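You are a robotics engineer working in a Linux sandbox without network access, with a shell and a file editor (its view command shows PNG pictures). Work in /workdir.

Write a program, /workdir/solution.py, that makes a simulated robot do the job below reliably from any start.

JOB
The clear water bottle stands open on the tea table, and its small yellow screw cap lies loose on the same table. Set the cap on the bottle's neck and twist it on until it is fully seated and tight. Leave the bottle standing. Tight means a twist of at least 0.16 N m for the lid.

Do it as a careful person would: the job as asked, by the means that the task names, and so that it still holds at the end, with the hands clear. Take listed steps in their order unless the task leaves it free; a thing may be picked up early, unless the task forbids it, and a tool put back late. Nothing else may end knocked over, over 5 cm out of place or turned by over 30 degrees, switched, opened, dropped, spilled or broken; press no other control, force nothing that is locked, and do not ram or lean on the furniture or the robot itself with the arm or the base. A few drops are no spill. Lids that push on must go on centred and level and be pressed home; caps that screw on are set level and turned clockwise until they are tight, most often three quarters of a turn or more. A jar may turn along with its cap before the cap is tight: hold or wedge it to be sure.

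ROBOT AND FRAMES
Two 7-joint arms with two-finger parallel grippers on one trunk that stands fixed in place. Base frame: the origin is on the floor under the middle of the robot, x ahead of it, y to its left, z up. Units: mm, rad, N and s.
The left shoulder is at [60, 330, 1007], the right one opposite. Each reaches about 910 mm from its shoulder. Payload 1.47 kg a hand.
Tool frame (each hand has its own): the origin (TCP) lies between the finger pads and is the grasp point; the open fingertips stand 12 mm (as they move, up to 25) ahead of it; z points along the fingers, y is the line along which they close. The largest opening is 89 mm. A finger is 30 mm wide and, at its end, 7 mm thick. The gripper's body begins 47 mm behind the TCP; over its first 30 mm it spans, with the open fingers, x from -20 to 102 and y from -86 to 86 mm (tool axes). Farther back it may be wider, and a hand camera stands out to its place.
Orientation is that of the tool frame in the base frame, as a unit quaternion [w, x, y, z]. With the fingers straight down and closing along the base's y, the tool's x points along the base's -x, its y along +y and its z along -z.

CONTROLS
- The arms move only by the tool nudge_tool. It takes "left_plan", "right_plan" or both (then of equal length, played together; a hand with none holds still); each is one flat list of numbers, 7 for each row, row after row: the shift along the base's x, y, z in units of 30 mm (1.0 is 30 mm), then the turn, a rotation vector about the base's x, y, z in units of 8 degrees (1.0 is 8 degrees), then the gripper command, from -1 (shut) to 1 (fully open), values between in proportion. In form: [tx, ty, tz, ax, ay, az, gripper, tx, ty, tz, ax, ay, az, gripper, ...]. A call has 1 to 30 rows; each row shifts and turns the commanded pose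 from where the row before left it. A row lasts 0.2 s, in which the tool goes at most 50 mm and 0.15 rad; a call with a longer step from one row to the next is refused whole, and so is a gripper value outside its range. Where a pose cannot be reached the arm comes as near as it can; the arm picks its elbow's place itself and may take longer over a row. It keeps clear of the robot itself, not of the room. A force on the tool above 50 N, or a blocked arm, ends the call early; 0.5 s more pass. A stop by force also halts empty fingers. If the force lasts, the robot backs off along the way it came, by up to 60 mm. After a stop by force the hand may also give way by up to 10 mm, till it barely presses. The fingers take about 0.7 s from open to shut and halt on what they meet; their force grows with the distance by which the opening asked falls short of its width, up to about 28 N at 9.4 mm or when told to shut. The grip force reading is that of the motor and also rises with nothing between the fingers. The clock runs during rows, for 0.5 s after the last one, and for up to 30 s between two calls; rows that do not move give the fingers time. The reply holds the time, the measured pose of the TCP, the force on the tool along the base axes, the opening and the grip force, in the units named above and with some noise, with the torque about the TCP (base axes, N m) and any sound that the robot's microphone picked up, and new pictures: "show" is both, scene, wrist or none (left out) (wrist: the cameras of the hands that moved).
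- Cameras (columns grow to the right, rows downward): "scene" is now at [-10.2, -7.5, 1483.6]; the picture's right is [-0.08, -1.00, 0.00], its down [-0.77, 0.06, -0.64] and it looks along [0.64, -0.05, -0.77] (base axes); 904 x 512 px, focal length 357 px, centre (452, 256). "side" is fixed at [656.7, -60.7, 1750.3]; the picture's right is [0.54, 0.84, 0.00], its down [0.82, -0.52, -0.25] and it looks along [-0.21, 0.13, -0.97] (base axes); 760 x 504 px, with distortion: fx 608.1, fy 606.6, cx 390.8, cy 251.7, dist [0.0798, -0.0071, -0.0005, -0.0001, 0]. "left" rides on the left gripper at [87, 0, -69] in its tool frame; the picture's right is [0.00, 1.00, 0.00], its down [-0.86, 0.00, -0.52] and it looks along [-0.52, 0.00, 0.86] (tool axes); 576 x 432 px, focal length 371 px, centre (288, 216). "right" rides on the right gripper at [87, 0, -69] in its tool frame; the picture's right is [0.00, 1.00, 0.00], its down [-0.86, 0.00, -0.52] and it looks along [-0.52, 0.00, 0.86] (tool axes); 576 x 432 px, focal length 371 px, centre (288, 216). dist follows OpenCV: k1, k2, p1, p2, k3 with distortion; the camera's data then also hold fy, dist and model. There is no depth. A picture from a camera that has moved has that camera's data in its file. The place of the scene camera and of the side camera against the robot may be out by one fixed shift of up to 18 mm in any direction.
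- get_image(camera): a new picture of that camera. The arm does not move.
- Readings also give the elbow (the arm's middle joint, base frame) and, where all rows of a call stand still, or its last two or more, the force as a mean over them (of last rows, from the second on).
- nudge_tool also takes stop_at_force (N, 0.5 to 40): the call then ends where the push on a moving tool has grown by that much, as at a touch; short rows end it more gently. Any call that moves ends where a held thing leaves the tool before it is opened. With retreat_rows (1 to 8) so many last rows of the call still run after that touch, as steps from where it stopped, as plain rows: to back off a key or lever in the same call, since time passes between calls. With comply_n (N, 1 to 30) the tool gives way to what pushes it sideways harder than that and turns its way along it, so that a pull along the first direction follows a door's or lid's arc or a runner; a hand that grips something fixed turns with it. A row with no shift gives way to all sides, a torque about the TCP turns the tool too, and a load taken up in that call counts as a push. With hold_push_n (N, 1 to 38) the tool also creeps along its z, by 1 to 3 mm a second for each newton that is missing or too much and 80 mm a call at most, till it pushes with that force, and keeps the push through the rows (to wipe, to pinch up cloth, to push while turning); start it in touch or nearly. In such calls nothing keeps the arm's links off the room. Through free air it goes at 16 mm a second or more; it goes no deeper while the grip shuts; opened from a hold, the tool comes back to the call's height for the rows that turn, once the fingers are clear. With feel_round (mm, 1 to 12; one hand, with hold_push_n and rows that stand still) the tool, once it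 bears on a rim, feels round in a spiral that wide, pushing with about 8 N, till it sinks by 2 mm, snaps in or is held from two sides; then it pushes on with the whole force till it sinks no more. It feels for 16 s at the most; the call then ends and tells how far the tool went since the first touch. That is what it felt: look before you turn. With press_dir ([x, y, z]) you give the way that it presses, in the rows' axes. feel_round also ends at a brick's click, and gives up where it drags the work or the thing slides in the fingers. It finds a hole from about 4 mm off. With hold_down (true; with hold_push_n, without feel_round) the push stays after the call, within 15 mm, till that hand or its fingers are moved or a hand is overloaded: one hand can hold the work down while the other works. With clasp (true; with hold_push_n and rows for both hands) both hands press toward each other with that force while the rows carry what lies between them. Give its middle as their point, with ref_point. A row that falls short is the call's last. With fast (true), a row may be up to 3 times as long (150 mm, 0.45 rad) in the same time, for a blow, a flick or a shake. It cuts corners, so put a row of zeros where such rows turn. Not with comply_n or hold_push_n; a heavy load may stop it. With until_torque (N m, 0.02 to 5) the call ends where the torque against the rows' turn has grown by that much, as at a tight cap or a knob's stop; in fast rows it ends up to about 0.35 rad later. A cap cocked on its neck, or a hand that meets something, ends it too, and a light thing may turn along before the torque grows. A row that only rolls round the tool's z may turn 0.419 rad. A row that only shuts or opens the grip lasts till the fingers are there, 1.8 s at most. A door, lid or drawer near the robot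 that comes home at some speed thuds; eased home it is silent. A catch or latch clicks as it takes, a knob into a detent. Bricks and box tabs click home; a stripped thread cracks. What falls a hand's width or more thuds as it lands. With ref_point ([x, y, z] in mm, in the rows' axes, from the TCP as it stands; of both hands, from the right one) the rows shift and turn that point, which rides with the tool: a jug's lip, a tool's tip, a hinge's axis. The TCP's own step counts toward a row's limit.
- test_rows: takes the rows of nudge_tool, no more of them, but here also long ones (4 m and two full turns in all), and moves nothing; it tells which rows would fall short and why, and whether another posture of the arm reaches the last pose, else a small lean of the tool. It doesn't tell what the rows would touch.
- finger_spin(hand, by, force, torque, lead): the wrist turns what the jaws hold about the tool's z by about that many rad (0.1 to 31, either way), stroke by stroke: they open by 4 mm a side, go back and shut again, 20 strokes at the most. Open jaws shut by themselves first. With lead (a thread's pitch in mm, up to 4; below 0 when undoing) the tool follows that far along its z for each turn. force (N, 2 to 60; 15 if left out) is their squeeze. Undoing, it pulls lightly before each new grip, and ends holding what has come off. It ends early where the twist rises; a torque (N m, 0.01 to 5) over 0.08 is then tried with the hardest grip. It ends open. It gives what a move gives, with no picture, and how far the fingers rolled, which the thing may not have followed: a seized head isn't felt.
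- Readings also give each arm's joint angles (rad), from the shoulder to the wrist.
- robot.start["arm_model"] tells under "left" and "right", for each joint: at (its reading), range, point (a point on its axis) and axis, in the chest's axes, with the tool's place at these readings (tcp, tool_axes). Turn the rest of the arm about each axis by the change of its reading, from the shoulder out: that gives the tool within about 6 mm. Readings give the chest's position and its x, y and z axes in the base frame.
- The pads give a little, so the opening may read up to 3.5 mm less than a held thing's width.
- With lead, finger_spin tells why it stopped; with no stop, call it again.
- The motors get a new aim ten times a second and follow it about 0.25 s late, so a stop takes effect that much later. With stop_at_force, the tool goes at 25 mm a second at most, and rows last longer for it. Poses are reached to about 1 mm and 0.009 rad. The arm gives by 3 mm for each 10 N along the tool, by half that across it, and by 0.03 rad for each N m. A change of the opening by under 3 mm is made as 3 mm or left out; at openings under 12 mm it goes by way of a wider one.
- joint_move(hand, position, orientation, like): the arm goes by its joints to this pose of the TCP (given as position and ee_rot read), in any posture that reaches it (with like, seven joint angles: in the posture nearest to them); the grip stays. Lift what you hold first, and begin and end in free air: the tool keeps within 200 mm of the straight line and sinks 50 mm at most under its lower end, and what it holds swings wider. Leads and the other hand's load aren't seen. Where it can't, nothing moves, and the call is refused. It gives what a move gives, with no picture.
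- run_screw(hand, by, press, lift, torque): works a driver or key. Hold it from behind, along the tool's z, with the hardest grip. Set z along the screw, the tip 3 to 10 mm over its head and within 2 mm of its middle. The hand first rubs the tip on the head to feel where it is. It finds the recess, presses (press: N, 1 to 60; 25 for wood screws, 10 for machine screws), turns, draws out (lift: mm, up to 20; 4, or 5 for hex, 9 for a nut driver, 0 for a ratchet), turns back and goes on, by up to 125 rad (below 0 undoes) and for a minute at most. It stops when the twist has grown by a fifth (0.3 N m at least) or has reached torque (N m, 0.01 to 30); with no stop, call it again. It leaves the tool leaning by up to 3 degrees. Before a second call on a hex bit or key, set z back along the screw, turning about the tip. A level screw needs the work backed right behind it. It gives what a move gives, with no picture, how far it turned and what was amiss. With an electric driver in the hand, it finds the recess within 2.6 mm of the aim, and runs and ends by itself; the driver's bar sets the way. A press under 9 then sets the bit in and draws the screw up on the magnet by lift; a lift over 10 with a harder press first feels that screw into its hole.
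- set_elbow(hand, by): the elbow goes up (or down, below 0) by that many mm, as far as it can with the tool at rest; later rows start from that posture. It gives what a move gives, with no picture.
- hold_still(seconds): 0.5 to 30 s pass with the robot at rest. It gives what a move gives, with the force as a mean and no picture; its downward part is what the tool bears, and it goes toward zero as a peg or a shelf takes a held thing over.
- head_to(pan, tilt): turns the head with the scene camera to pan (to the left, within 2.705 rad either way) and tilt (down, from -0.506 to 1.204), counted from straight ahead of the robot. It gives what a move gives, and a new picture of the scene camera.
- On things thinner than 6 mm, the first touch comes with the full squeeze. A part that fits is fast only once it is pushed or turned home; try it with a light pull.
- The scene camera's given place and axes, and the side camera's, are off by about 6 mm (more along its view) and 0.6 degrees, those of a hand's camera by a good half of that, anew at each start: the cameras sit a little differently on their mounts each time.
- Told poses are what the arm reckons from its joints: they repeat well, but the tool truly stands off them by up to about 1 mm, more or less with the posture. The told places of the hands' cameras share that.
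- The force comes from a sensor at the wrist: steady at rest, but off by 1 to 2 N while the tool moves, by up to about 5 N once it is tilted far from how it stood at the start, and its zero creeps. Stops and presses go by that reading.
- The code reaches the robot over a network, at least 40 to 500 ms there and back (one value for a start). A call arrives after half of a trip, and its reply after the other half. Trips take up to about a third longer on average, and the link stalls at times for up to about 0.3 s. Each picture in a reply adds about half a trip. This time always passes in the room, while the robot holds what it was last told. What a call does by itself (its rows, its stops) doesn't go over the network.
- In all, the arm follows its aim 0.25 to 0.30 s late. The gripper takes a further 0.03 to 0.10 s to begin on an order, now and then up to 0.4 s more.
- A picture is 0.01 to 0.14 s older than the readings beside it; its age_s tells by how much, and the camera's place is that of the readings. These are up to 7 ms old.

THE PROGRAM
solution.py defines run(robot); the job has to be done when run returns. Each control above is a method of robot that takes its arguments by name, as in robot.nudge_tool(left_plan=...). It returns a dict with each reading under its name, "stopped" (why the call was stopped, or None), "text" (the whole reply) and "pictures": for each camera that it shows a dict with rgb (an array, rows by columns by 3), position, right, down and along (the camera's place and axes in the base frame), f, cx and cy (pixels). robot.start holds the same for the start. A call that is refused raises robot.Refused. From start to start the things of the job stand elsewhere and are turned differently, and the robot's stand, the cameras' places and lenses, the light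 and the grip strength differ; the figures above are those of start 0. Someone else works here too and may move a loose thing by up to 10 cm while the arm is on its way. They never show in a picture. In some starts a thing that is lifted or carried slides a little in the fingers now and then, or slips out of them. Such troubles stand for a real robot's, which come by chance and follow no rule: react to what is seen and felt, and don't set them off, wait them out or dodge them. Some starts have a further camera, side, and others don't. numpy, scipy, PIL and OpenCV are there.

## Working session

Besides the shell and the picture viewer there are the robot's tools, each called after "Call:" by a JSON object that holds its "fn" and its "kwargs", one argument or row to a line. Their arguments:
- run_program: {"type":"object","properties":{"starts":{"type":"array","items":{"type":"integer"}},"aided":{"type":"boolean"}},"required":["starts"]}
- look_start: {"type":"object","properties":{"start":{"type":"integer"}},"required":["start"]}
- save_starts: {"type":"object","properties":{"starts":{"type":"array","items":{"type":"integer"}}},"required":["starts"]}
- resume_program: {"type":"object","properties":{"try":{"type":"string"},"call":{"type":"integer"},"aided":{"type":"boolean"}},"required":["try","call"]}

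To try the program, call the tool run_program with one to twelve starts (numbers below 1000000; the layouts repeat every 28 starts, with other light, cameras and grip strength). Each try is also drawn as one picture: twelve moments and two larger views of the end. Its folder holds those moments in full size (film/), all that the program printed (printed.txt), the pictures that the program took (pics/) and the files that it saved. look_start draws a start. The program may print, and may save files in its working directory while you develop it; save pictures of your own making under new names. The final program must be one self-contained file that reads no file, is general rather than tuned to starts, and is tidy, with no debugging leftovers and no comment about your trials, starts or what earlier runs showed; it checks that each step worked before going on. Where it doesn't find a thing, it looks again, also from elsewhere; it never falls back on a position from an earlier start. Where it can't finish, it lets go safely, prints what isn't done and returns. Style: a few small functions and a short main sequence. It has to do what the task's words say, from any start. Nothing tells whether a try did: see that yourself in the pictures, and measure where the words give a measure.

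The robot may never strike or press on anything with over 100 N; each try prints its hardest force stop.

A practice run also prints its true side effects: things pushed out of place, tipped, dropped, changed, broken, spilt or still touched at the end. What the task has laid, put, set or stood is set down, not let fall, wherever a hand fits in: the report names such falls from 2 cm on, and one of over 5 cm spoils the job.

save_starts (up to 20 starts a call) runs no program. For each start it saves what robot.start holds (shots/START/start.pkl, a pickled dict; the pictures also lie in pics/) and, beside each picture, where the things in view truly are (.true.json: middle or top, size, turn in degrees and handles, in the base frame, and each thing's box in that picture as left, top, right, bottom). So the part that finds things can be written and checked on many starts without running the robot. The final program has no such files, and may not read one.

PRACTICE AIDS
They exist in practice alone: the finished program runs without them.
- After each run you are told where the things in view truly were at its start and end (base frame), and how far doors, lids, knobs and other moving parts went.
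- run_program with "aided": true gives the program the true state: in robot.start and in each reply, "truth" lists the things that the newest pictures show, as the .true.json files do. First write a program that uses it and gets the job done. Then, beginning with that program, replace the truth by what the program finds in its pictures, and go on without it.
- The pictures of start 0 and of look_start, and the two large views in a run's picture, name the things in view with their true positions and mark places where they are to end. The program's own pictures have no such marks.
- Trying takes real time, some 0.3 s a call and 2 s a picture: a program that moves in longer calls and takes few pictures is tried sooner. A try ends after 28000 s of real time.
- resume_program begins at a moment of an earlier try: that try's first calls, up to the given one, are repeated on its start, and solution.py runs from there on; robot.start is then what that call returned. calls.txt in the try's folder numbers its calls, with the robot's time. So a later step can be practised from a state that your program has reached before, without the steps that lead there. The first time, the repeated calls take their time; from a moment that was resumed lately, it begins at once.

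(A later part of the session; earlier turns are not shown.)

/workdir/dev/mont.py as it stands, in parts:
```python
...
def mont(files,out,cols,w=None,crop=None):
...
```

View /workdir/dev/m.png

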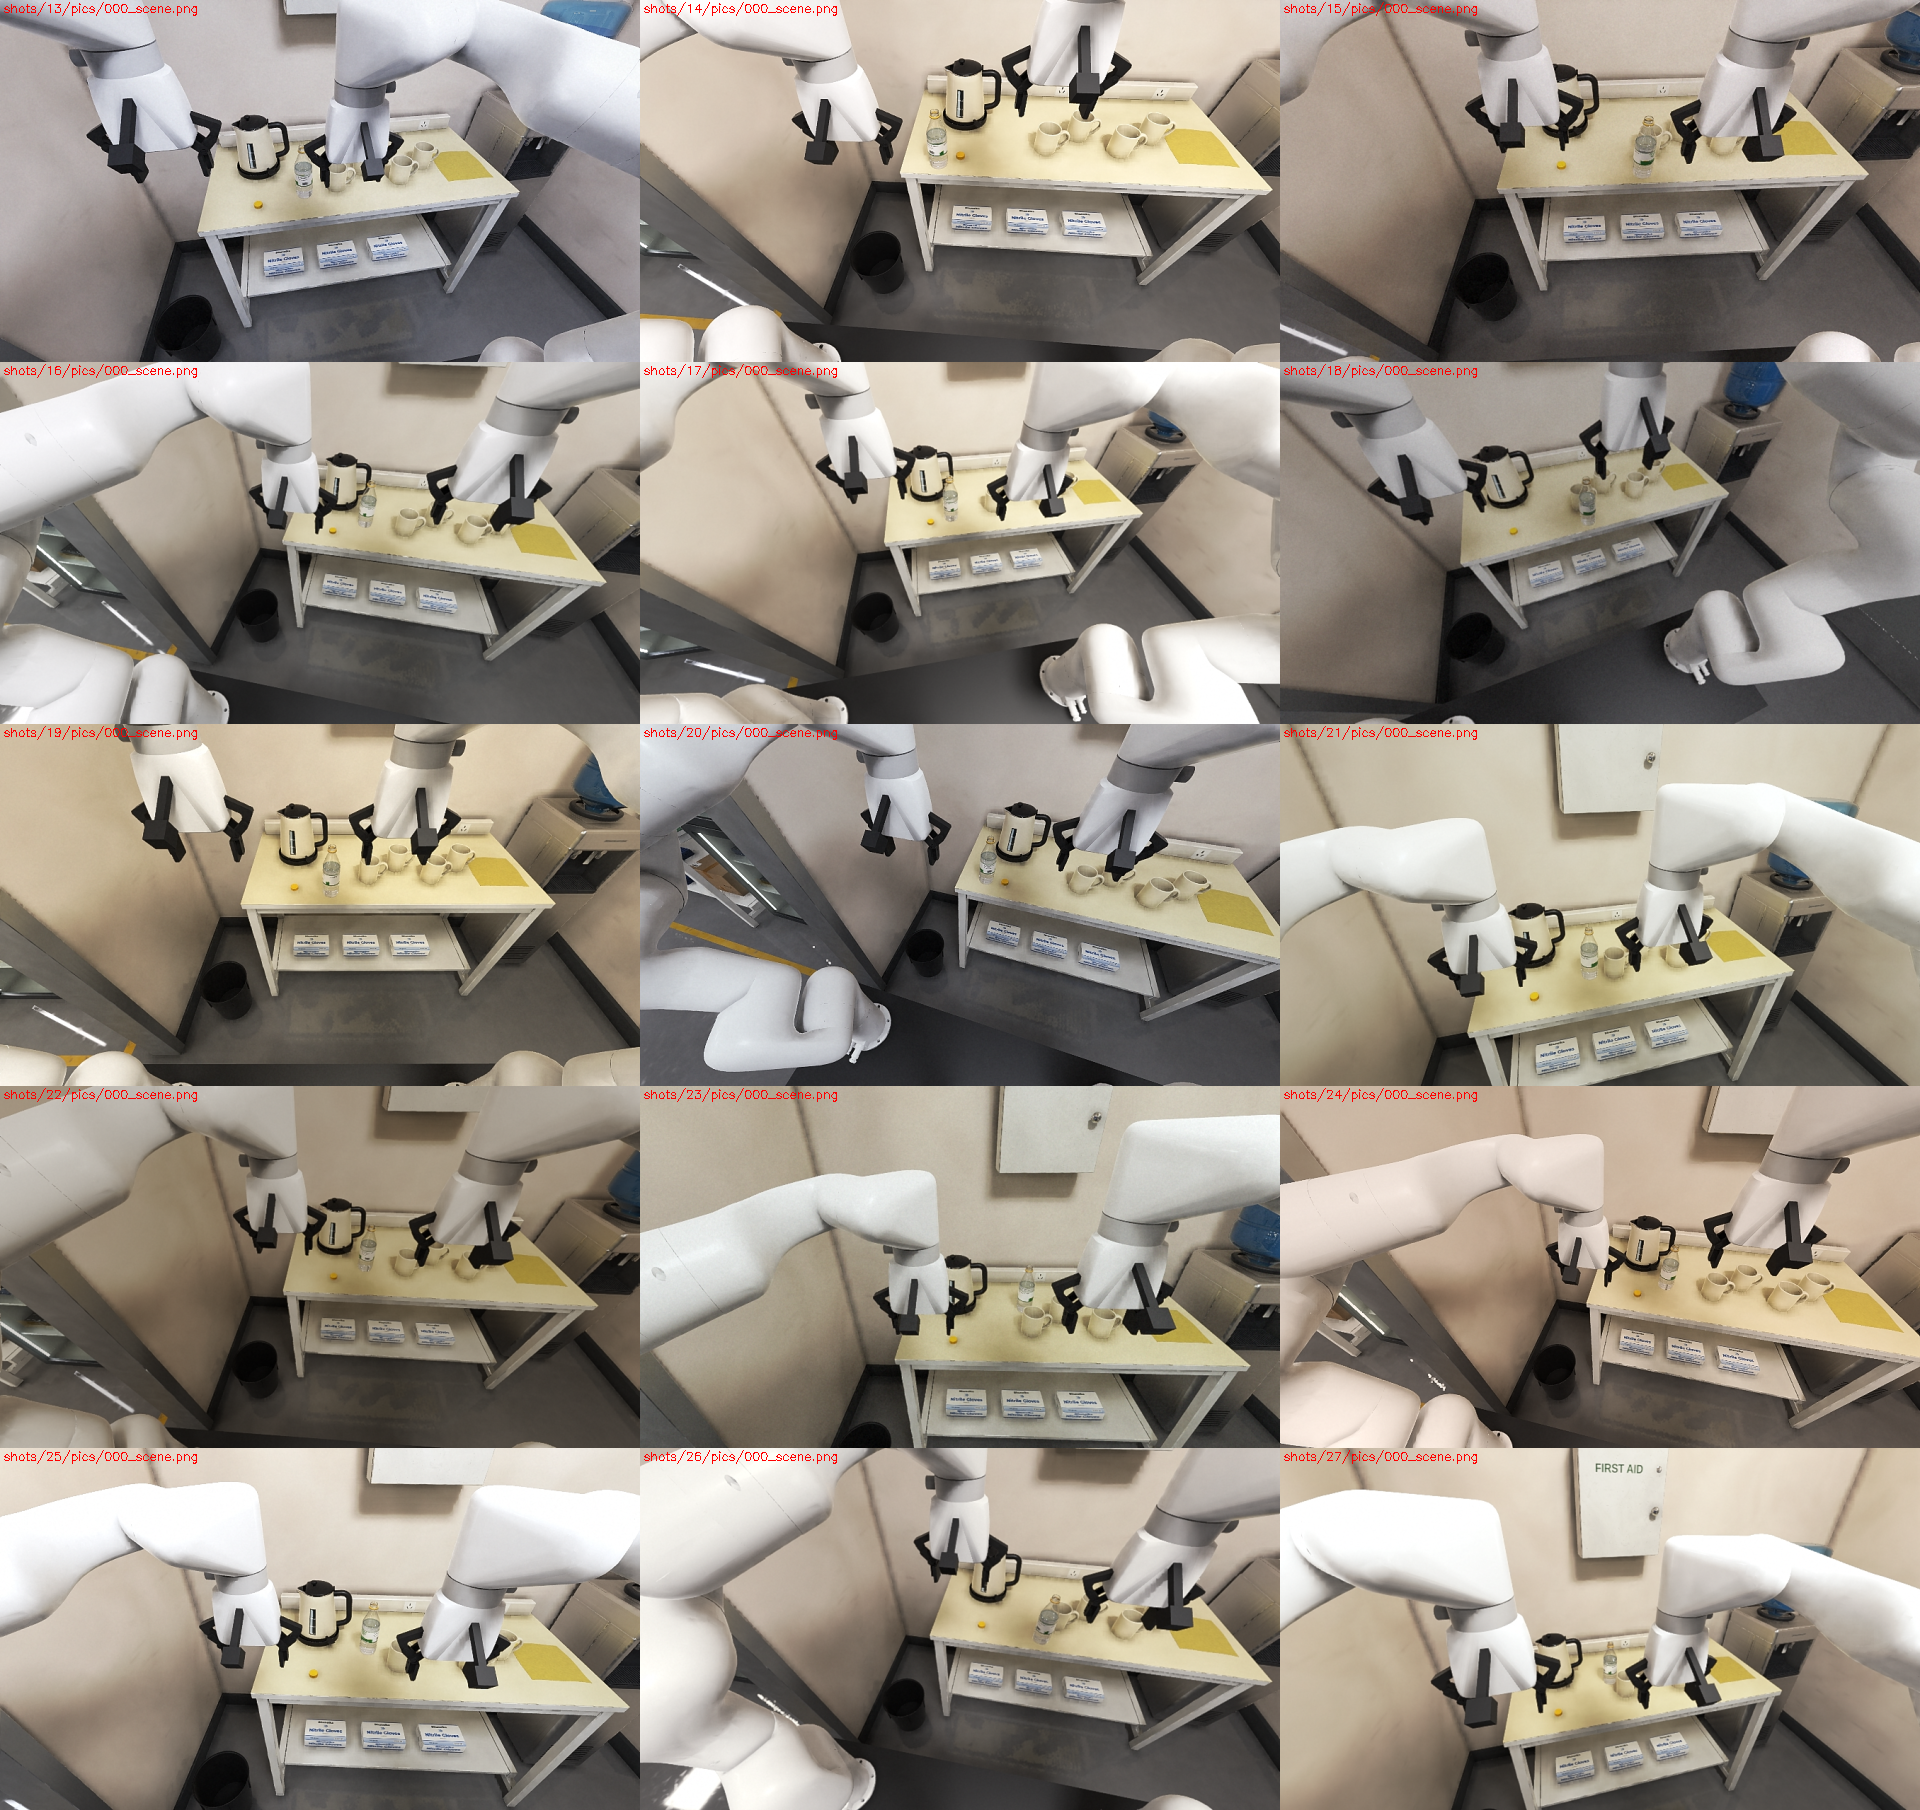

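View /workdir/dev/m2.png

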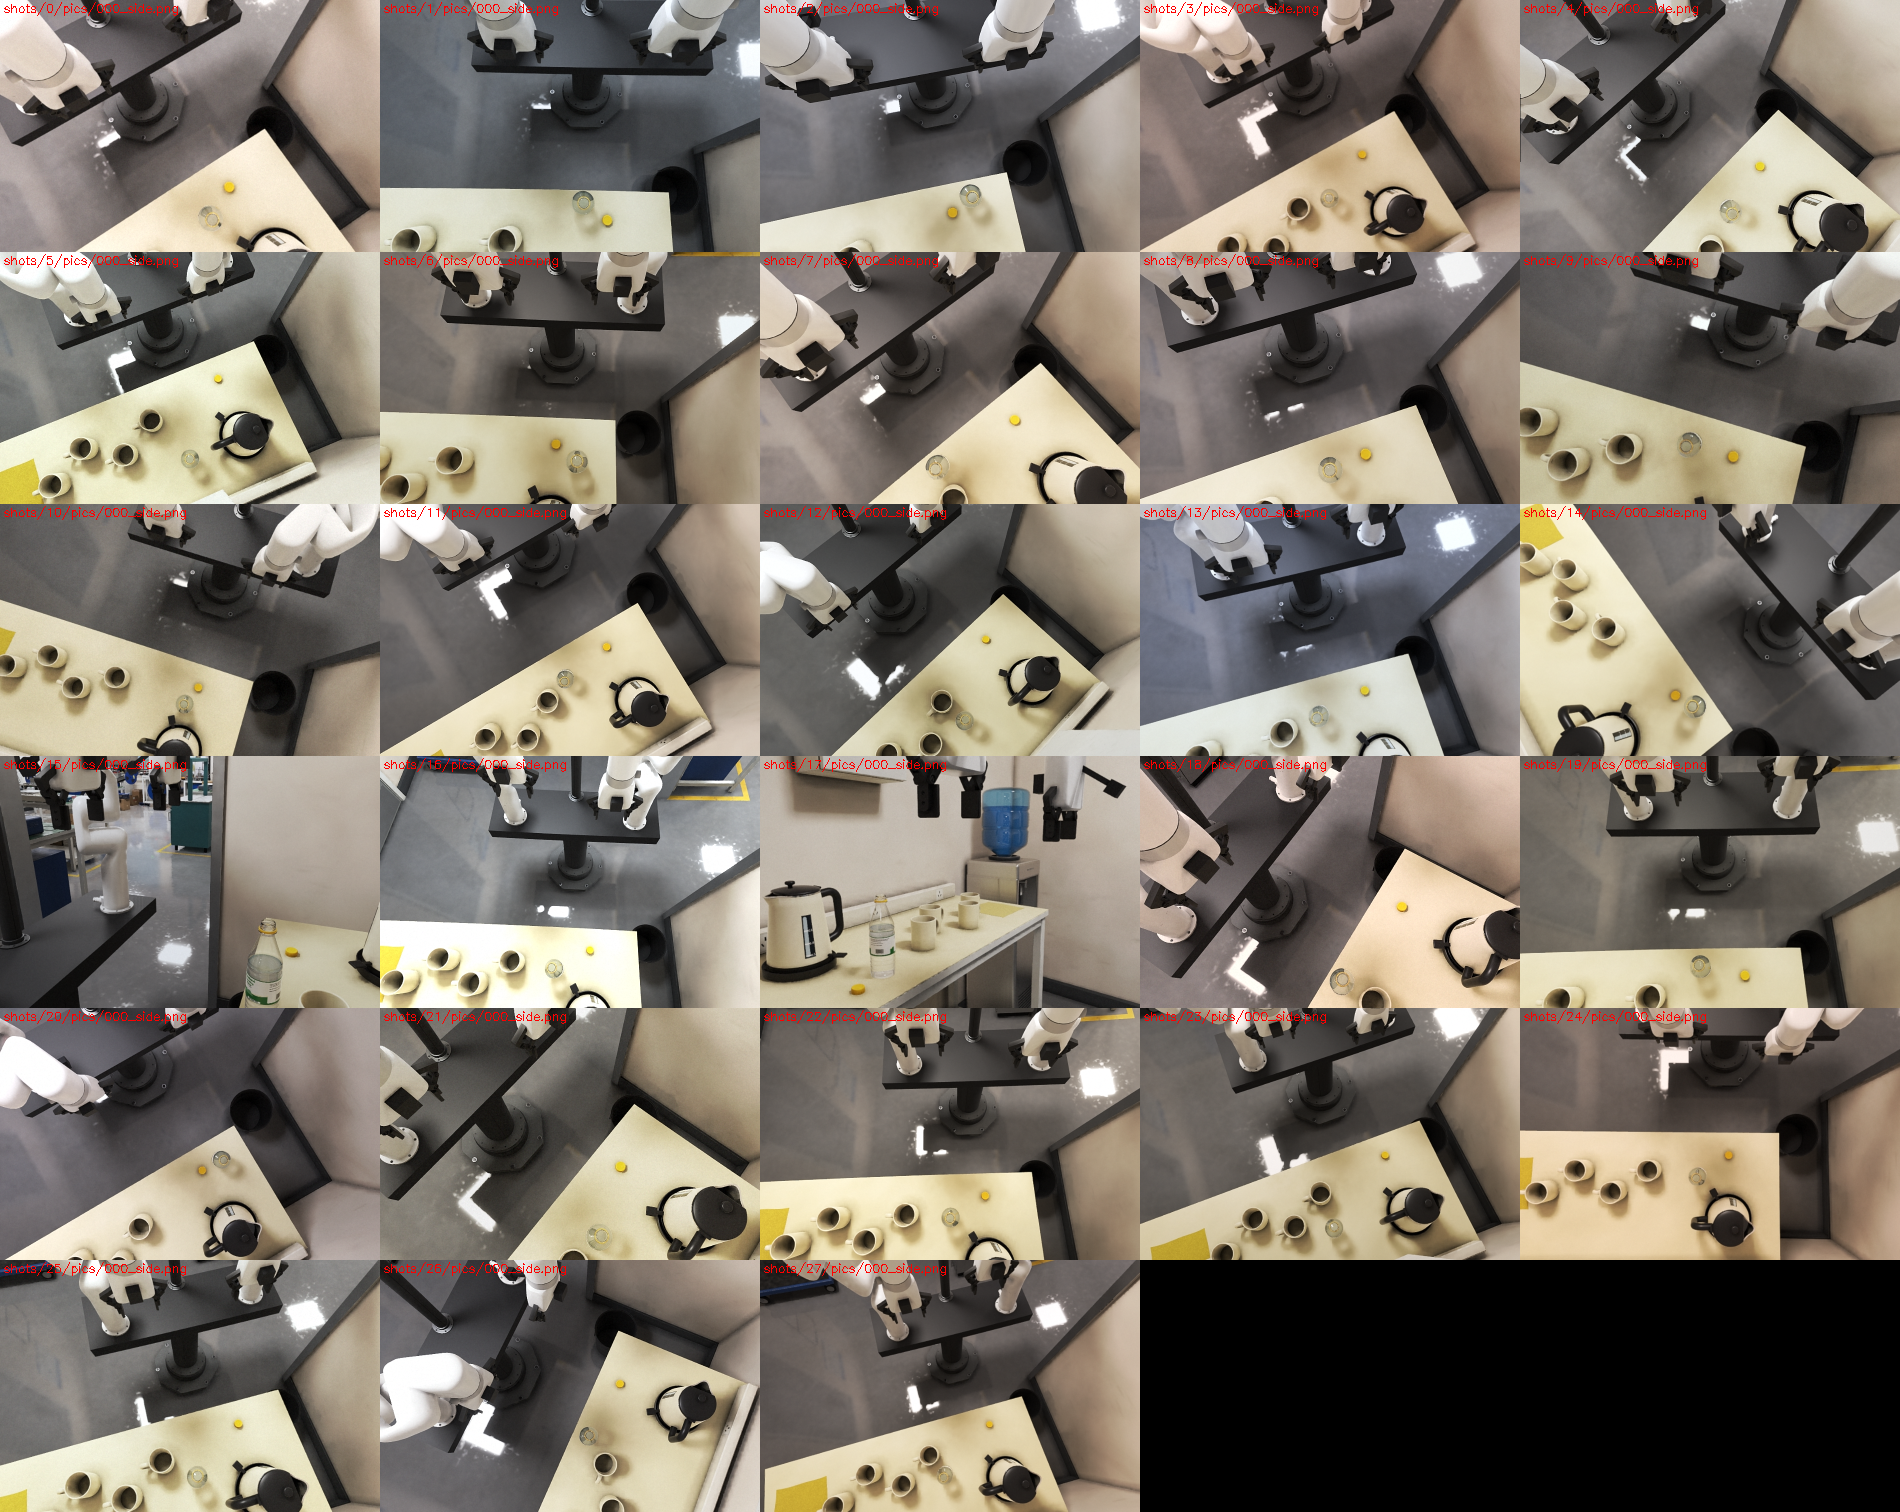

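```bash
cd /workdir; python3 - <<'E'
import cv2,numpy as np
a=cv2.imread('shots/17/pics/000_side.png')[230:500,0:480]
b=cv2.imread('shots/15/pics/000_side.png')[300:504,440:640]
a=cv2.resize(a,None,fx=2.5,fy=2.5,interpolation=cv2.INTER_CUBIC);b=cv2.resize(b,(662,675),interpolation=cv2.INTER_CUBIC)
cv2.imwrite('dev/m.png',np.hstack([a,b]))
E
cat > dev/lay.py <<'E'
import pickle,json,numpy as np,cv2
def ray(p,u,v):
    d=p['along']+p['right']*(u-p['cx'])/p['f']+p['down']*(v-p['cy'])/p['f'];return d
def onz(p,u,v,z):
    d=ray(p,u,v);return p['position']+d*(z-p['position'][2])/d[2]
def ortho(p,z,x0=450,x1=1150,y0=-900,y1=400,res=2):
    X,Y=np.meshgrid(np.arange(x1,x0,-res),np.arange(y1,y0,-res),indexing='ij')
    P=np.stack([X,Y,np.full(X.shape,z)],-1)-p['position']
    w=P@p['along'];u=p['cx']+p['f']*(P@p['right'])/w;v=p['cy']+p['f']*(P@p['down'])/w
    return cv2.remap(p['rgb'],u.astype('f'),v.astype('f'),cv2.INTER_LINEAR)
if __name__=='__main__':
  for i in range(28):
    s=pickle.load(open(f'shots/{i}/start.pkl','rb'))
    p=s['pictures']['scene']
    h=cv2.cvtColor(p['rgb'],cv2.COLOR_RGB2HSV)
    m=((h[...,1]>170)&(h[...,0]>10)&(h[...,0]<35)&(h[...,2]>80)).astype('uint8')
    n,l,st,c=cv2.connectedComponentsWithStats(m)
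    b=json.load(open(f'shots/{i}/pics/000_scene.true.json'))['things'][0]['centre']
    for k in range(1,n):
        if 30<st[k,4]<250:
            q=onz(p,*c[k],807)
            if 400<q[0]<900 and abs(q[1])<300: print(i,q.round(),'dL %.0f'%np.hypot(q[0]-60,q[1]-330),'bottle',b[:2],'dR %.0f dL %.0f'%(np.hypot(b[0]-60,b[1]+330),np.hypot(b[0]-60,b[1]-330)),'cap-bottle %.0f'%np.hypot(*(q[:2]-b[:2])))
E
python3 dev/lay.py
```

```text
0 [678.  55. 807.] dL 676 bottle [708.0, -49.0] dR 706 dL 751 cap-bottle 108
1 [735.  29. 807.] dL 739 bottle [668.0, -29.0] dR 678 dL 706 cap-bottle 89
2 [676.  -0. 807.] dL 699 bottle [625.0, 63.0] dR 688 dL 625 cap-bottle 81
3 [667.   7. 807.] dL 688 bottle [754.0, -188.0] dR 708 dL 866 cap-bottle 213
4 [725.  53. 807.] dL 720 bottle [740.0, -127.0] dR 710 dL 819 cap-bottle 181
5 [573.  97. 807.] dL 564 bottle [814.0, -120.0] dR 783 dL 878 cap-bottle 324
6 [669.  63. 807.] dL 665 bottle [723.0, 121.0] dR 802 dL 695 cap-bottle 79
7 [682. 114. 807.] dL 659 bottle [628.0, -177.0] dR 588 dL 761 cap-bottle 296
8 [717.  55. 807.] dL 712 bottle [729.0, -60.0] dR 721 dL 774 cap-bottle 115
9 [684.  43. 807.] dL 687 bottle [667.0, -79.0] dR 657 dL 732 cap-bottle 123
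10 [726.  53. 807.] dL 721 bottle [793.0, 22.0] dR 813 dL 795 cap-bottle 74
11 [726.  -1. 807.] dL 744 bottle [740.0, -201.0] dR 692 dL 863 cap-bottle 200
12 [725.  57. 807.] dL 719 bottle [887.0, -242.0] dR 832 dL 1006 cap-bottle 340
13 [728.  92. 807.] dL 709 bottle [759.0, -75.0] dR 744 dL 808 cap-bottle 170
14 [723.  51. 807.] dL 720 bottle [682.0, 123.0] dR 769 dL 656 cap-bottle 83
15 [714.  92. 807.] dL 696 bottle [676.0, -166.0] dR 637 dL 791 cap-bottle 261
16 [751. 104. 807.] dL 727 bottle [850.0, -34.0] dR 844 dL 870 cap-bottle 170
17 [753.   2. 807.] dL 767 bottle [740.0, -96.0] dR 719 dL 802 cap-bottle 99
18 [682. 101. 807.] dL 663 bottle [629.0, -205.0] dR 583 dL 781 cap-bottle 311
19 [781. 113. 807.] dL 753 bottle [744.0, -45.0] dR 741 dL 780 cap-bottle 162
20 [721.  57. 807.] dL 715 bottle [716.0, 132.0] dR 802 dL 685 cap-bottle 75
21 [681.  53. 807.] dL 680 bottle [738.0, -158.0] dR 699 dL 835 cap-bottle 218
22 [726. -14. 807.] dL 750 bottle [793.0, -137.0] dR 758 dL 869 cap-bottle 140
23 [745.  44. 807.] dL 742 bottle [919.0, -250.0] dR 863 dL 1036 cap-bottle 342
24 [678.   3. 807.] dL 699 bottle [749.0, -117.0] dR 721 dL 821 cap-bottle 140
25 [674.  53. 807.] dL 673 bottle [812.0, -152.0] dR 773 dL 893 cap-bottle 248
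26 [665.  45. 807.] dL 668 bottle [637.0, -188.0] dR 594 dL 775 cap-bottle 235
27 [712.   3. 807.] dL 729 bottle [871.0, -255.0] dR 814 dL 1000 cap-bottle 303
```

View /workdir/dev/m.png

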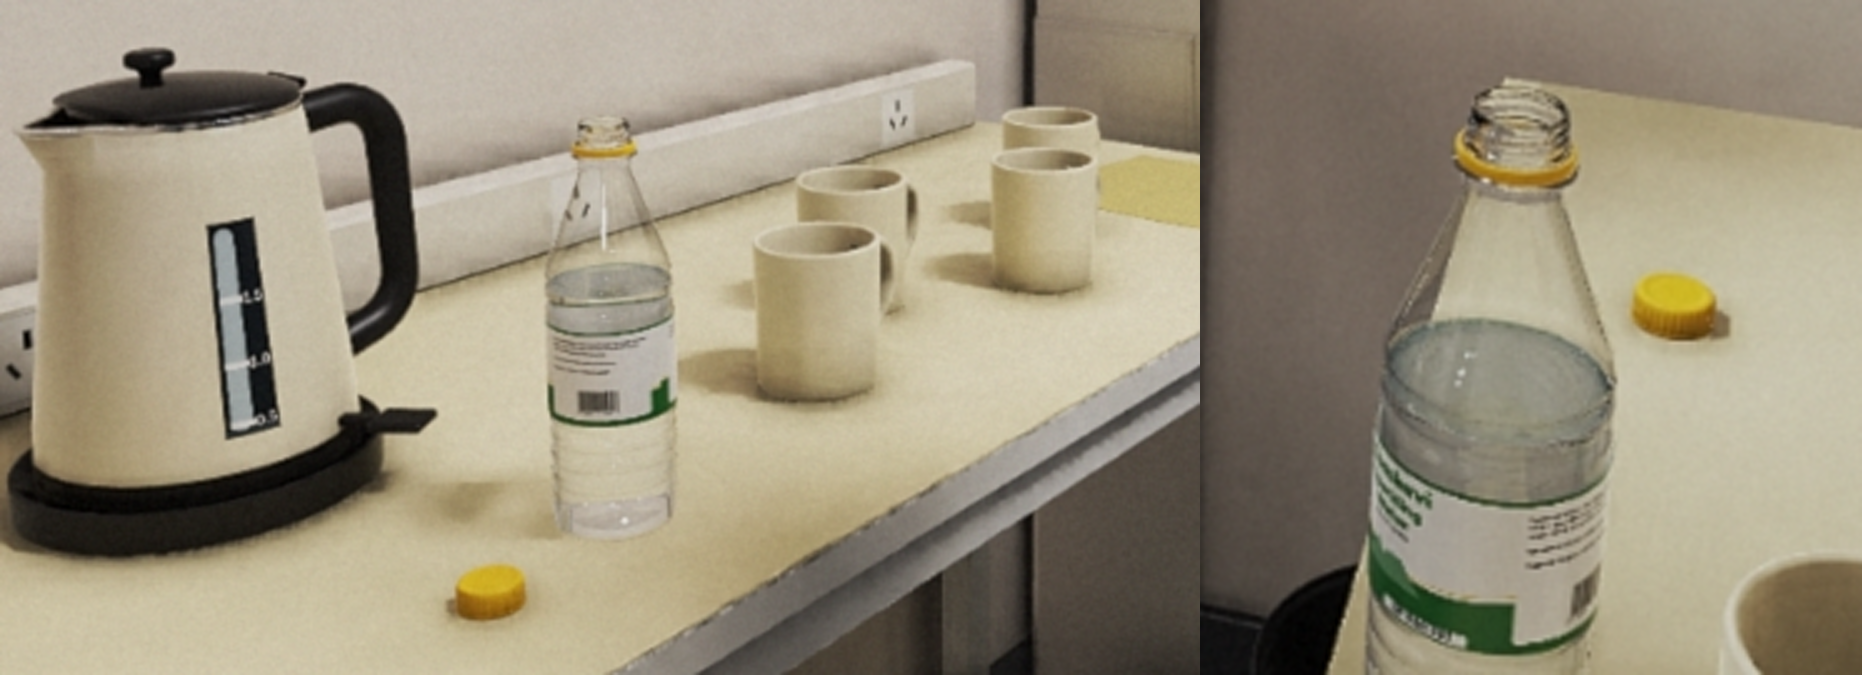

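```bash
cd /workdir; cat > dev/kin.py <<'E'
import pickle,numpy as np
from scipy.spatial.transform import Rotation as R
from scipy.optimize import least_squares
S=pickle.load(open('/workdir/shots/0/start.pkl','rb'))
def fk(h,q):
    m=S['arm_model'][h];Rm=np.eye(3);t=np.zeros(3);pts=[]
    for a,p,ax,qi in zip(m['at'],m['point'],m['axis'],q):
        p=np.array(p);pts.append(Rm@p+t+[0,0,1007])
        r=R.from_rotvec(np.array(ax)/np.linalg.norm(ax)*(qi-a)).as_matrix()
        t=Rm@(p-r@p)+t;Rm=Rm@r
    return Rm@m['tcp']+t+[0,0,1007],Rm@np.array(m['tool_axes']).T,pts
def ik(h,p,Rt,q0=None):
    m=S['arm_model'][h];rg=np.array(m['range']);q0=np.array(m['at'] if q0 is None else q0)
    def f(q):
        a,b,_=fk(h,q);return np.r_[a-p,200*R.from_matrix(b@Rt.T).as_rotvec(),0.3*(q-q0)]
    r=least_squares(f,np.clip(q0,rg[:,0]+1e-3,rg[:,1]-1e-3),bounds=(rg[:,0],rg[:,1]));return r.x,np.linalg.norm(r.fun[:6])
def frame(az,pitch):
    "z points towards azimuth az, pitch below horizontal; camera on the upper/near side"
    z=np.array([np.cos(az)*np.cos(pitch),np.sin(az)*np.cos(pitch),-np.sin(pitch)]);y=np.array([-np.sin(az),np.cos(az),0]);
    return np.c_[np.cross(y,z),y,z]
if __name__=='__main__':
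    print(frame(0,np.pi/2).round(2),frame(0,0).round(2))
    for z in (806,900,1008,1040,1100):
      for tilt in (0,10,20):
        for d in range(560,900,10):
            az=-0.4
            q,e=ik('left',np.array([60+d*np.cos(az),330+d*np.sin(az),z]),frame(az,np.radians(90-tilt)))
            if e>1:break
        print(z,tilt,d-10,q.round(2))
E
python3 dev/kin.py
python3 - <<'E'
import sys;sys.path.insert(0,'dev')
from lay import *;from mont import mont
ims=[]
for i in range(28):
    s=pickle.load(open(f'shots/{i}/start.pkl','rb'))
    o=ortho(s['pictures']['scene'],800,x0=400,x1=1100,y0=-450,y1=310,res=2)[...,::-1].copy()
    for sy,col in((330,(0,0,255)),(-330,(255,0,0))):
        cv2.circle(o,((310-sy)//2,(1100-60)//2),660//2,col,1)
    b=json.load(open(f'shots/{i}/pics/000_scene.true.json'))['things'][0]['centre']
    cv2.circle(o,(int(310-b[1])//2,int(1100-b[0])//2),16,(0,255,0),1)
    cv2.putText(o,str(i),(5,340),0,0.8,(0,255,255),2)
    ims.append(o)
mont(ims,'dev/m.png',6,320)
E
```

```text
[[-1. -0.  0.]
 [ 0.  1.  0.]
 [-0.  0. -1.]] [[-0. -0.  1.]
 [ 0.  1.  0.]
 [-1.  0. -0.]]
806 0 720 [ 0.31  1.34  0.46  0.4  -0.45  1.42 -3.05]
806 10 760 [ 0.32  1.37  0.44  0.4  -0.45  1.23 -3.05]
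806 20 800 [ 0.32  1.4   0.39  0.4  -0.42  1.01 -3.05]
900 0 710 [ 0.31  1.2   0.48  0.4  -0.44  1.56 -3.05]
900 10 750 [ 0.31  1.22  0.47  0.4  -0.45  1.37 -3.05]
900 20 790 [ 0.31  1.26  0.44  0.4  -0.44  1.16 -3.05]
1008 0 670 [ 0.3   1.02  0.49  0.4  -0.42  1.75 -3.05]
1008 10 720 [ 0.3   1.05  0.49  0.4  -0.45  1.54 -3.05]
1008 20 770 [ 0.3   1.09  0.47  0.4  -0.45  1.32 -3.05]
1040 0 660 [ 0.3   0.97  0.49  0.4  -0.42  1.79 -3.05]
1040 10 710 [ 0.3   1.    0.5   0.4  -0.44  1.58 -3.05]
1040 20 760 [ 0.3   1.04  0.48  0.4  -0.45  1.36 -3.05]
1100 0 630 [ 0.29  0.87  0.49  0.4  -0.4   1.89 -3.05]
1100 10 680 [ 0.29  0.9   0.51  0.4  -0.43  1.69 -3.05]
1100 20 730 [ 0.29  0.94  0.5   0.4  -0.45  1.47 -3.05]
```

View /workdir/dev/m.png

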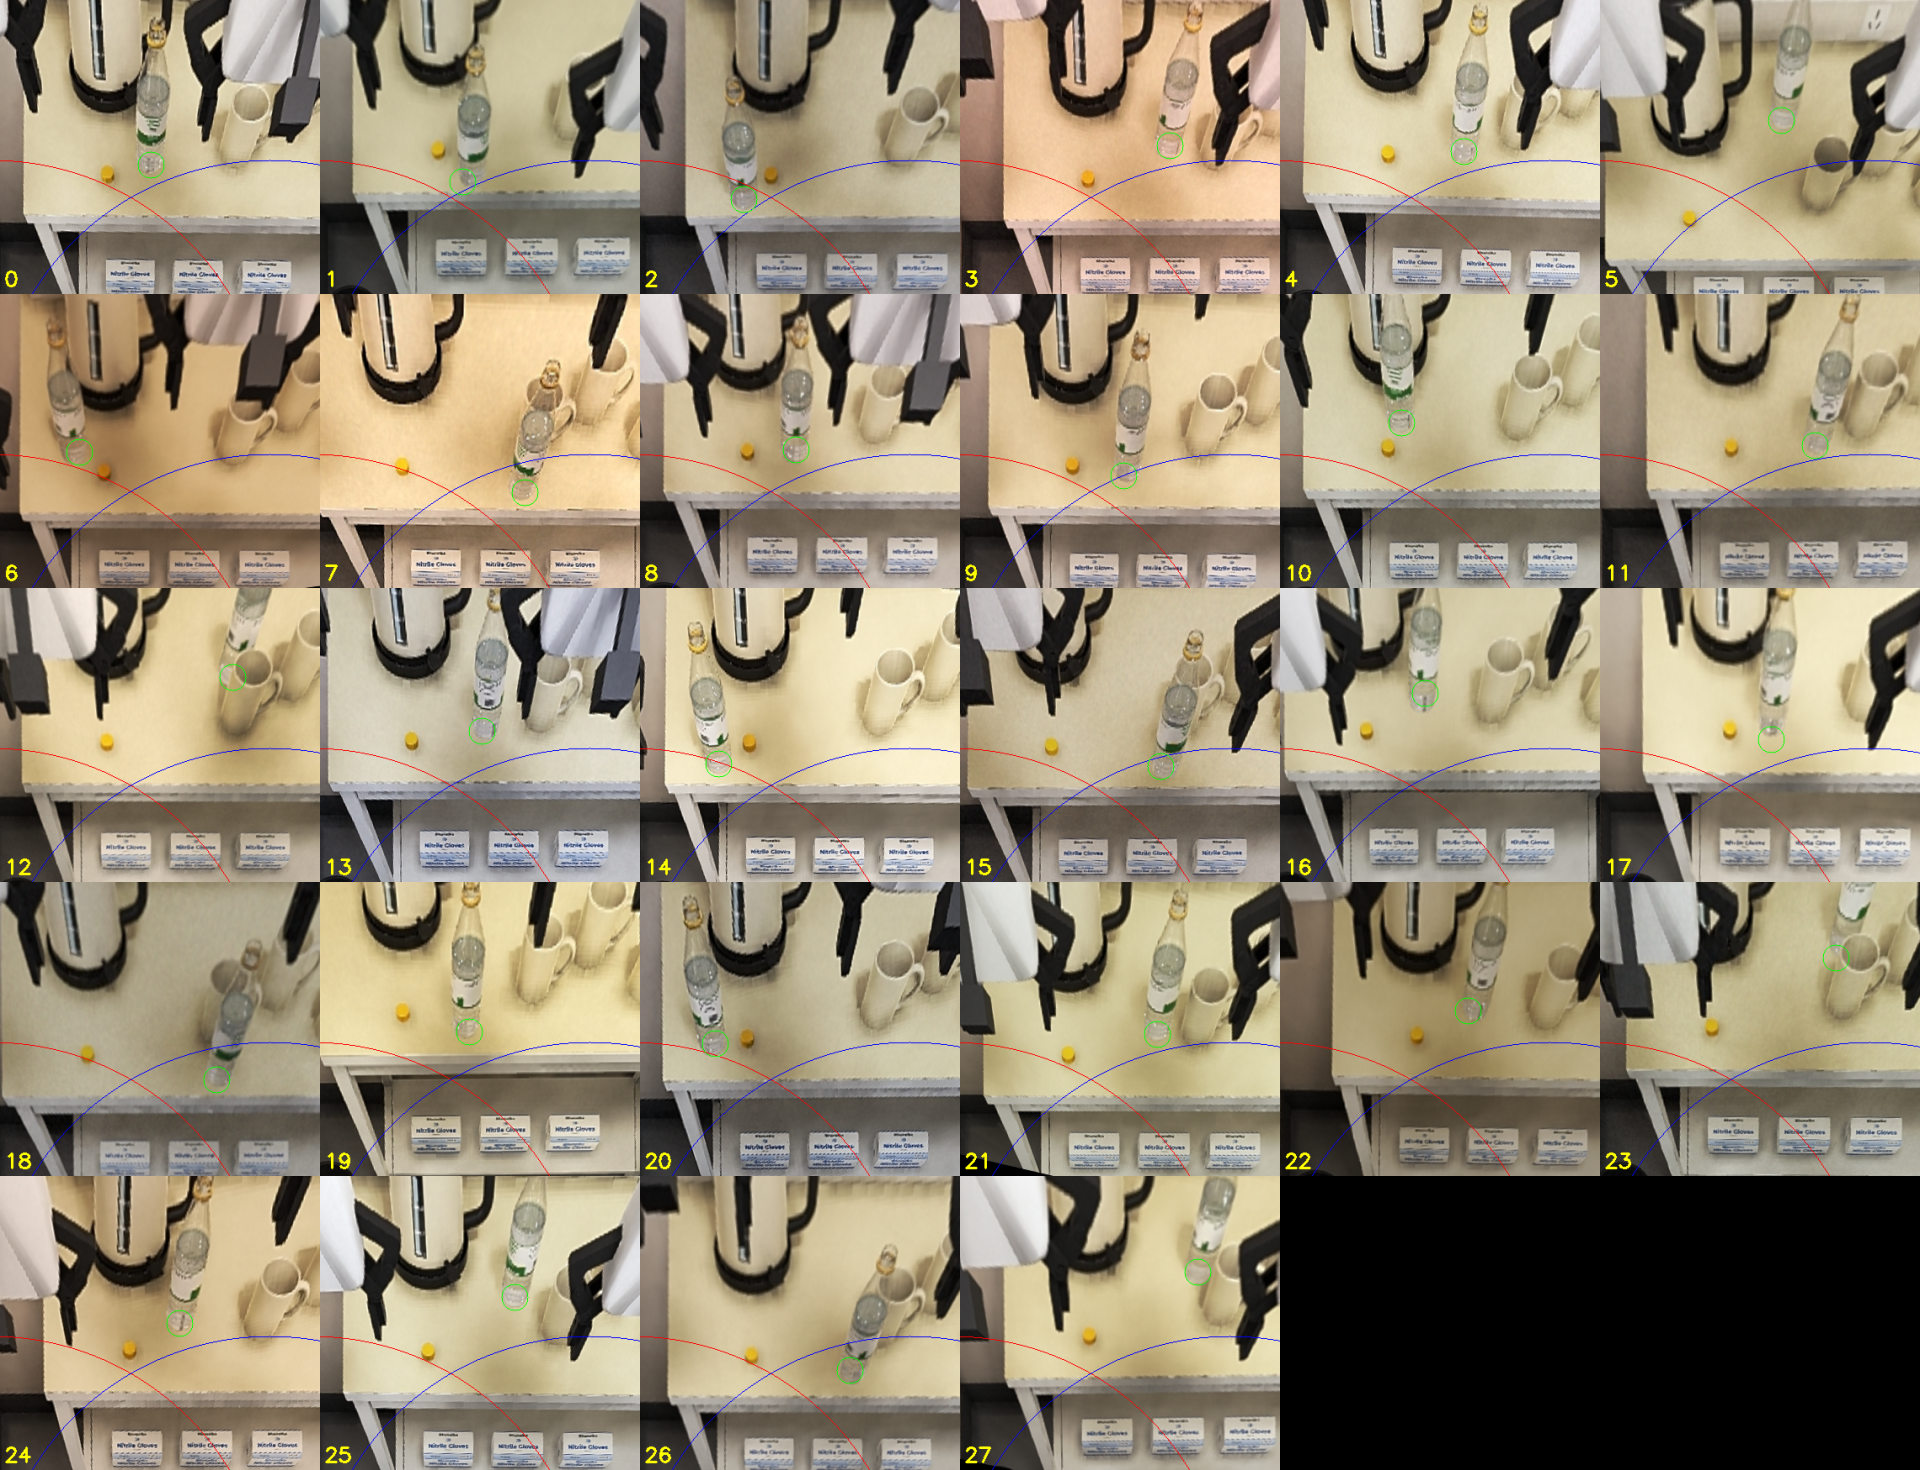

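```bash
cd /workdir; cat > dev/lib.py <<'E'
import numpy as np,cv2,pickle
from scipy.spatial.transform import Rotation as R
np.set_printoptions(precision=2,suppress=True,linewidth=200)
SH={'left':np.array([60,330.]),'right':np.array([60,-330.])}
def frame(az,pitch):
    z=np.array([np.cos(az)*np.cos(pitch),np.sin(az)*np.cos(pitch),-np.sin(pitch)]);y=np.array([-np.sin(az),np.cos(az),0]);
    return np.c_[np.cross(y,z),y,z]
def bearing(h,p): d=np.array(p[:2])-SH[h];return np.arctan2(d[1],d[0])
class B:
    def __init__(s,robot):
        s.r=robot;s.s=robot.start;s.g={h:np.clip(s.s[h+'_gripper_width']/44.5-1,-1,1) if s.s[h+'_finger_force']<5 else -1 for h in SH};s.n=0;s.log=[]
    def pos(s,h):return np.array(s.s[h+'_position'],float)
    def rot(s,h):
        w,x,y,z=s.s[h+'_ee_rot'];return R.from_quat([x,y,z,w]).as_matrix()
    def rep(s,tag,h):
        r=s.s;print(f"[{s.n}] t={r['time_s']:.1f} {tag} {h} p={r[h+'_position']} z={s.rot(h)[:,2]} F={r[h+'_contact_force']} T={r[h+'_ft_torque']} w={r[h+'_gripper_width']} ff={r[h+'_finger_force']} q={r[h+'_joint angles']} stop={r['stopped']}")
        known=('time_s','left_','right_','chest','head pan')
        x=[l for l in r['text'].split('\n') if not l.startswith(known)]
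        if x:print('    ',' | '.join(x)[:500])
    def call(s,name,**k):
        s.s=getattr(s.r,name)(**k);s.n+=1;return s.s
    def rows(s,h,p=None,Rt=None,speed=40,turn=0.12,n=None):
        d=np.zeros(3) if p is None else np.array(p)-s.pos(h)
        w=np.zeros(3) if Rt is None else R.from_matrix(Rt@s.rot(h).T).as_rotvec()
        n=n or max(1,int(np.ceil(max(np.linalg.norm(d)/speed,np.linalg.norm(w)/turn))))
        return [list(d/n/30)+list(np.degrees(w)/n/8)+[float(s.g[h])]]*n
    def move(s,h,p=None,Rt=None,speed=40,turn=0.12,still=0,tag='move',**k):
        rows=s.rows(h,p,Rt,speed,turn)+[[0]*6+[float(s.g[h])]]*still
        for i in range(0,len(rows),30):
            s.call('nudge_tool',**{h+'_plan':[float(v) for r in rows[i:i+30] for v in r]},**k)
            if s.s['stopped']:break
        s.rep(tag+('' if p is None else ' err=%s'%(s.pos(h)-p)),h);return s.s
    def grip(s,h,w,still=3):
        s.g[h]=float(np.clip(w/44.5-1,-1,1));s.move(h,still=still,tag='grip %s'%w)
    def pic(s,c,tag=''):
        r=s.r.get_image(camera=c);s.n+=1;p=r['pictures'][c]
        s.log.append(dict(tag=tag,cam=c,pic=p,truth=r.get('truth'),state={k:v for k,v in s.s.items() if k not in('pictures','text')}))
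        print('   pic',len(s.log)-1,c,tag,[(t['name'],t['centre'],t['tilt'],t['yaw']) for t in (r.get('truth') or [])] if not isinstance(r.get('truth'),dict) else r.get('truth'))
        return p
    def save(s):pickle.dump(s.log,open('log.pkl','wb'))
def ray(p,u,v):return p['along']+p['right']*(u-p['cx'])/p['f']+p['down']*(v-p['cy'])/p['f']
def onz(p,u,v,z):
    d=ray(p,u,v);return p['position']+d*(z-p['position'][2])/d[2]
E
cat > solution.py <<'E'
import sys;sys.path.insert(0,'/workdir/dev')
from lib import *
def run(robot):
    b=B(robot)
    try: go(b,robot)
    finally: b.save()
def go(b,robot):
    print(robot.start.get('truth'))
    bot=np.array([708,-49,900.])
    for d in (640,650,660,670,680):
        print(d,robot.test_rows(left_plan=list((np.array([60+d,300,1035])-b.pos('left'))/30)+[0,0,0,1])['text'])
    b.move('left',[400,300,1170],frame(0,np.pi/2))
    az=bearing('right',bot);u=np.array([np.cos(az),np.sin(az),0])
    b.move('right',bot-u*280+[0,0,170],frame(az,np.radians(30)));b.pic('right');b.pic('scene');b.pic('side')
    b.move('right',bot-u*200+[0,0,80],frame(az,np.radians(10)));b.pic('right')
    b.move('right',bot-u*130+[0,0,50],frame(az,np.radians(0)));b.pic('right')
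    b.move('right',bot-u*80+[0,0,20],frame(az,np.radians(0)));b.pic('right');b.pic('scene');b.pic('side');b.pic('left')
    b.move('right',bot,frame(az,0),speed=15);b.pic('right')
    b.grip('right',70);b.grip('right',65);b.grip('right',62);b.grip('right',59);b.pic('right');b.pic('scene')
    b.move('right',bot+[0,0,25],speed=8,still=3);b.pic('right');b.pic('scene');b.pic('side')
    b.move('right',[620,-130,925],speed=15,still=3);b.pic('scene')
    b.move('right',[620,-130,890],speed=4,stop_at_force=3);b.move('right',still=3);b.pic('scene')
    cap=np.array([678,55,806.]);al=bearing('left',cap)
    b.move('left',[*(cap[:2]-40*np.array([np.cos(al),np.sin(al)])),1000],frame(al,np.pi/2));b.pic('left')
    b.move('left',[*cap[:2],900],frame(al,np.pi/2));b.pic('left')
    b.move('left',[*cap[:2],860],frame(al,np.pi/2));b.pic('left');b.pic('scene')
E
```

```text
(no output)
```

Call:
{"fn": "run_program", "kwargs": {
  "starts": [0],
  "aided": true
}}

```text
start 0: the program crashed; ended at 8 s after 12 calls; force stops 0; side effects: none; picture: runs/003_start0/film.png
truly, at the start (base frame, mm): water bottle middle [708.0, -49.0, 906.0], turned -85.0 degrees
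truly, at the end (base frame, mm): water bottle middle [708.0, -49.0, 906.0], turned -85.0 degrees; mug middle [730.0, -270.0, 847.0], turned -90.0 degrees; lid middle [670.0, 50.0, 806.0], turned 0.0 degrees; kettle switch middle [813.0, -7.0, 838.0], turned to 0.0 degrees (shut 0.0, open 14.0); mug middle [810.0, -400.0, 847.0], turned -90.0 degrees; kettle lid middle [911.0, 45.0, 1015.0], turned to -0.0 degrees (shut 0.0, open 82.0); kettle middle [910.0, 17.0, 914.0], turned -90.0 degrees
truly, parts that move: kettle switch turns from 0 (shut) to 14 (open) degrees: 0 at the start, 0 to 0 on the way, 0 at the end; kettle lid turns from 0 (shut) to 82 (open) degrees: -0 at the start, -0 to -0 on the way, -0 at the end
.0 rad; no clear posture reaches the last pose from here; it does with the tool turned by [0.0, -0.262, 0.0] rad about the base axes)
680 left hand would fall short: row 1 (row 1: joint 7 at its end (1 is at the shoulder); short by 25.0 mm and 0.0 rad; no clear posture reaches the last pose from here; it does with the tool turned by [0.0, -0.262, 0.0] rad about the base axes)
[1] t=2.0 move err=[-0.2 -0.4 -0.4] left p=[399.8, 299.6, 1169.6] z=[-0. -0. -1.] F=[0.4, -0.4, -0.1] T=[0.05, 0.05, 0.0] w=88.8 ff=0.2 q=[1.051, -0.546, -0.628, 1.829, -0.312, 1.763, -2.705] stop=None
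     left joints allow a turn about the tool's z of: [1.222, -6.283]
[2] t=4.8 move err=[-0.61  1.2  -0.7 ] right p=[450.5, -159.2, 1069.3] z=[ 0.8   0.34 -0.5 ] F=[0.3, -0.1, 1.0] T=[-0.03, 0.16, 0.03] w=88.8 ff=0.1 q=[0.485, -0.672, -0.297, 2.784, -1.138, -0.044, -2.244] stop=None
     right joints allow a turn about the tool's z of: [6.283, -1.047]
   pic 0 right  [('water bottle', [708.0, -49.0, 906.0], 0, -85.0), ('mug', [730.0, -270.0, 847.0], 0, -90.0), ('lid', [670.0, 50.0, 806.0], 0, 0.0)]
   pic 1 scene  [('water bottle', [708.0, -49.0, 906.0], 0, -85.0), ('mug', [730.0, -270.0, 847.0], 0, -90.0), ('lid', [670.0, 50.0, 806.0], 0, 0.0)]
   pic 2 side  [('water bottle', [708.0, -49.0, 906.0], 0, -85.0), ('mug', [730.0, -270.0, 847.0], 0, -90.0), ('lid', [670.0, 50.0, 806.0], 0, 0.0)]
[6] t=8.0 move err=[ 0.49 -1.43  0.3 ] right p=[525.0, -130.0, 980.3] z=[ 0.9   0.39 -0.17] F=[0.2, 0.6, 1.3] T=[-0.05, 0.2, -0.05] w=88.8 ff=0.0 q=[1.731, -1.047, -1.44, 2.66, -2.925, 0.796, -1.178] stop=None
     right joints allow a turn about the tool's z of: [5.061, -2.618]
Traceback (most recent call last):
  File "solution.py", line 5, in run
    try: go(b,robot)
         ~~^^^^^^^^^
  File "solution.py", line 15, in go
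    b.move('right',bot-u*200+[0,0,80],frame(az,np.radians(10)));b.pic('right')
                                                                ~~~~~^^^^^^^^^
  File "/workdir/dev/lib.py", line 38, in pic
    print('   pic',len(s.log)-1,c,tag,[(t['name'],t['centre'],t['tilt'],t['yaw']) for t in (r.get('truth') or [])] if not isinstance(r.get('truth'),dict) else r.get('truth'))
                                                              ~^^^^^^^^
KeyError: 'tilt'
```

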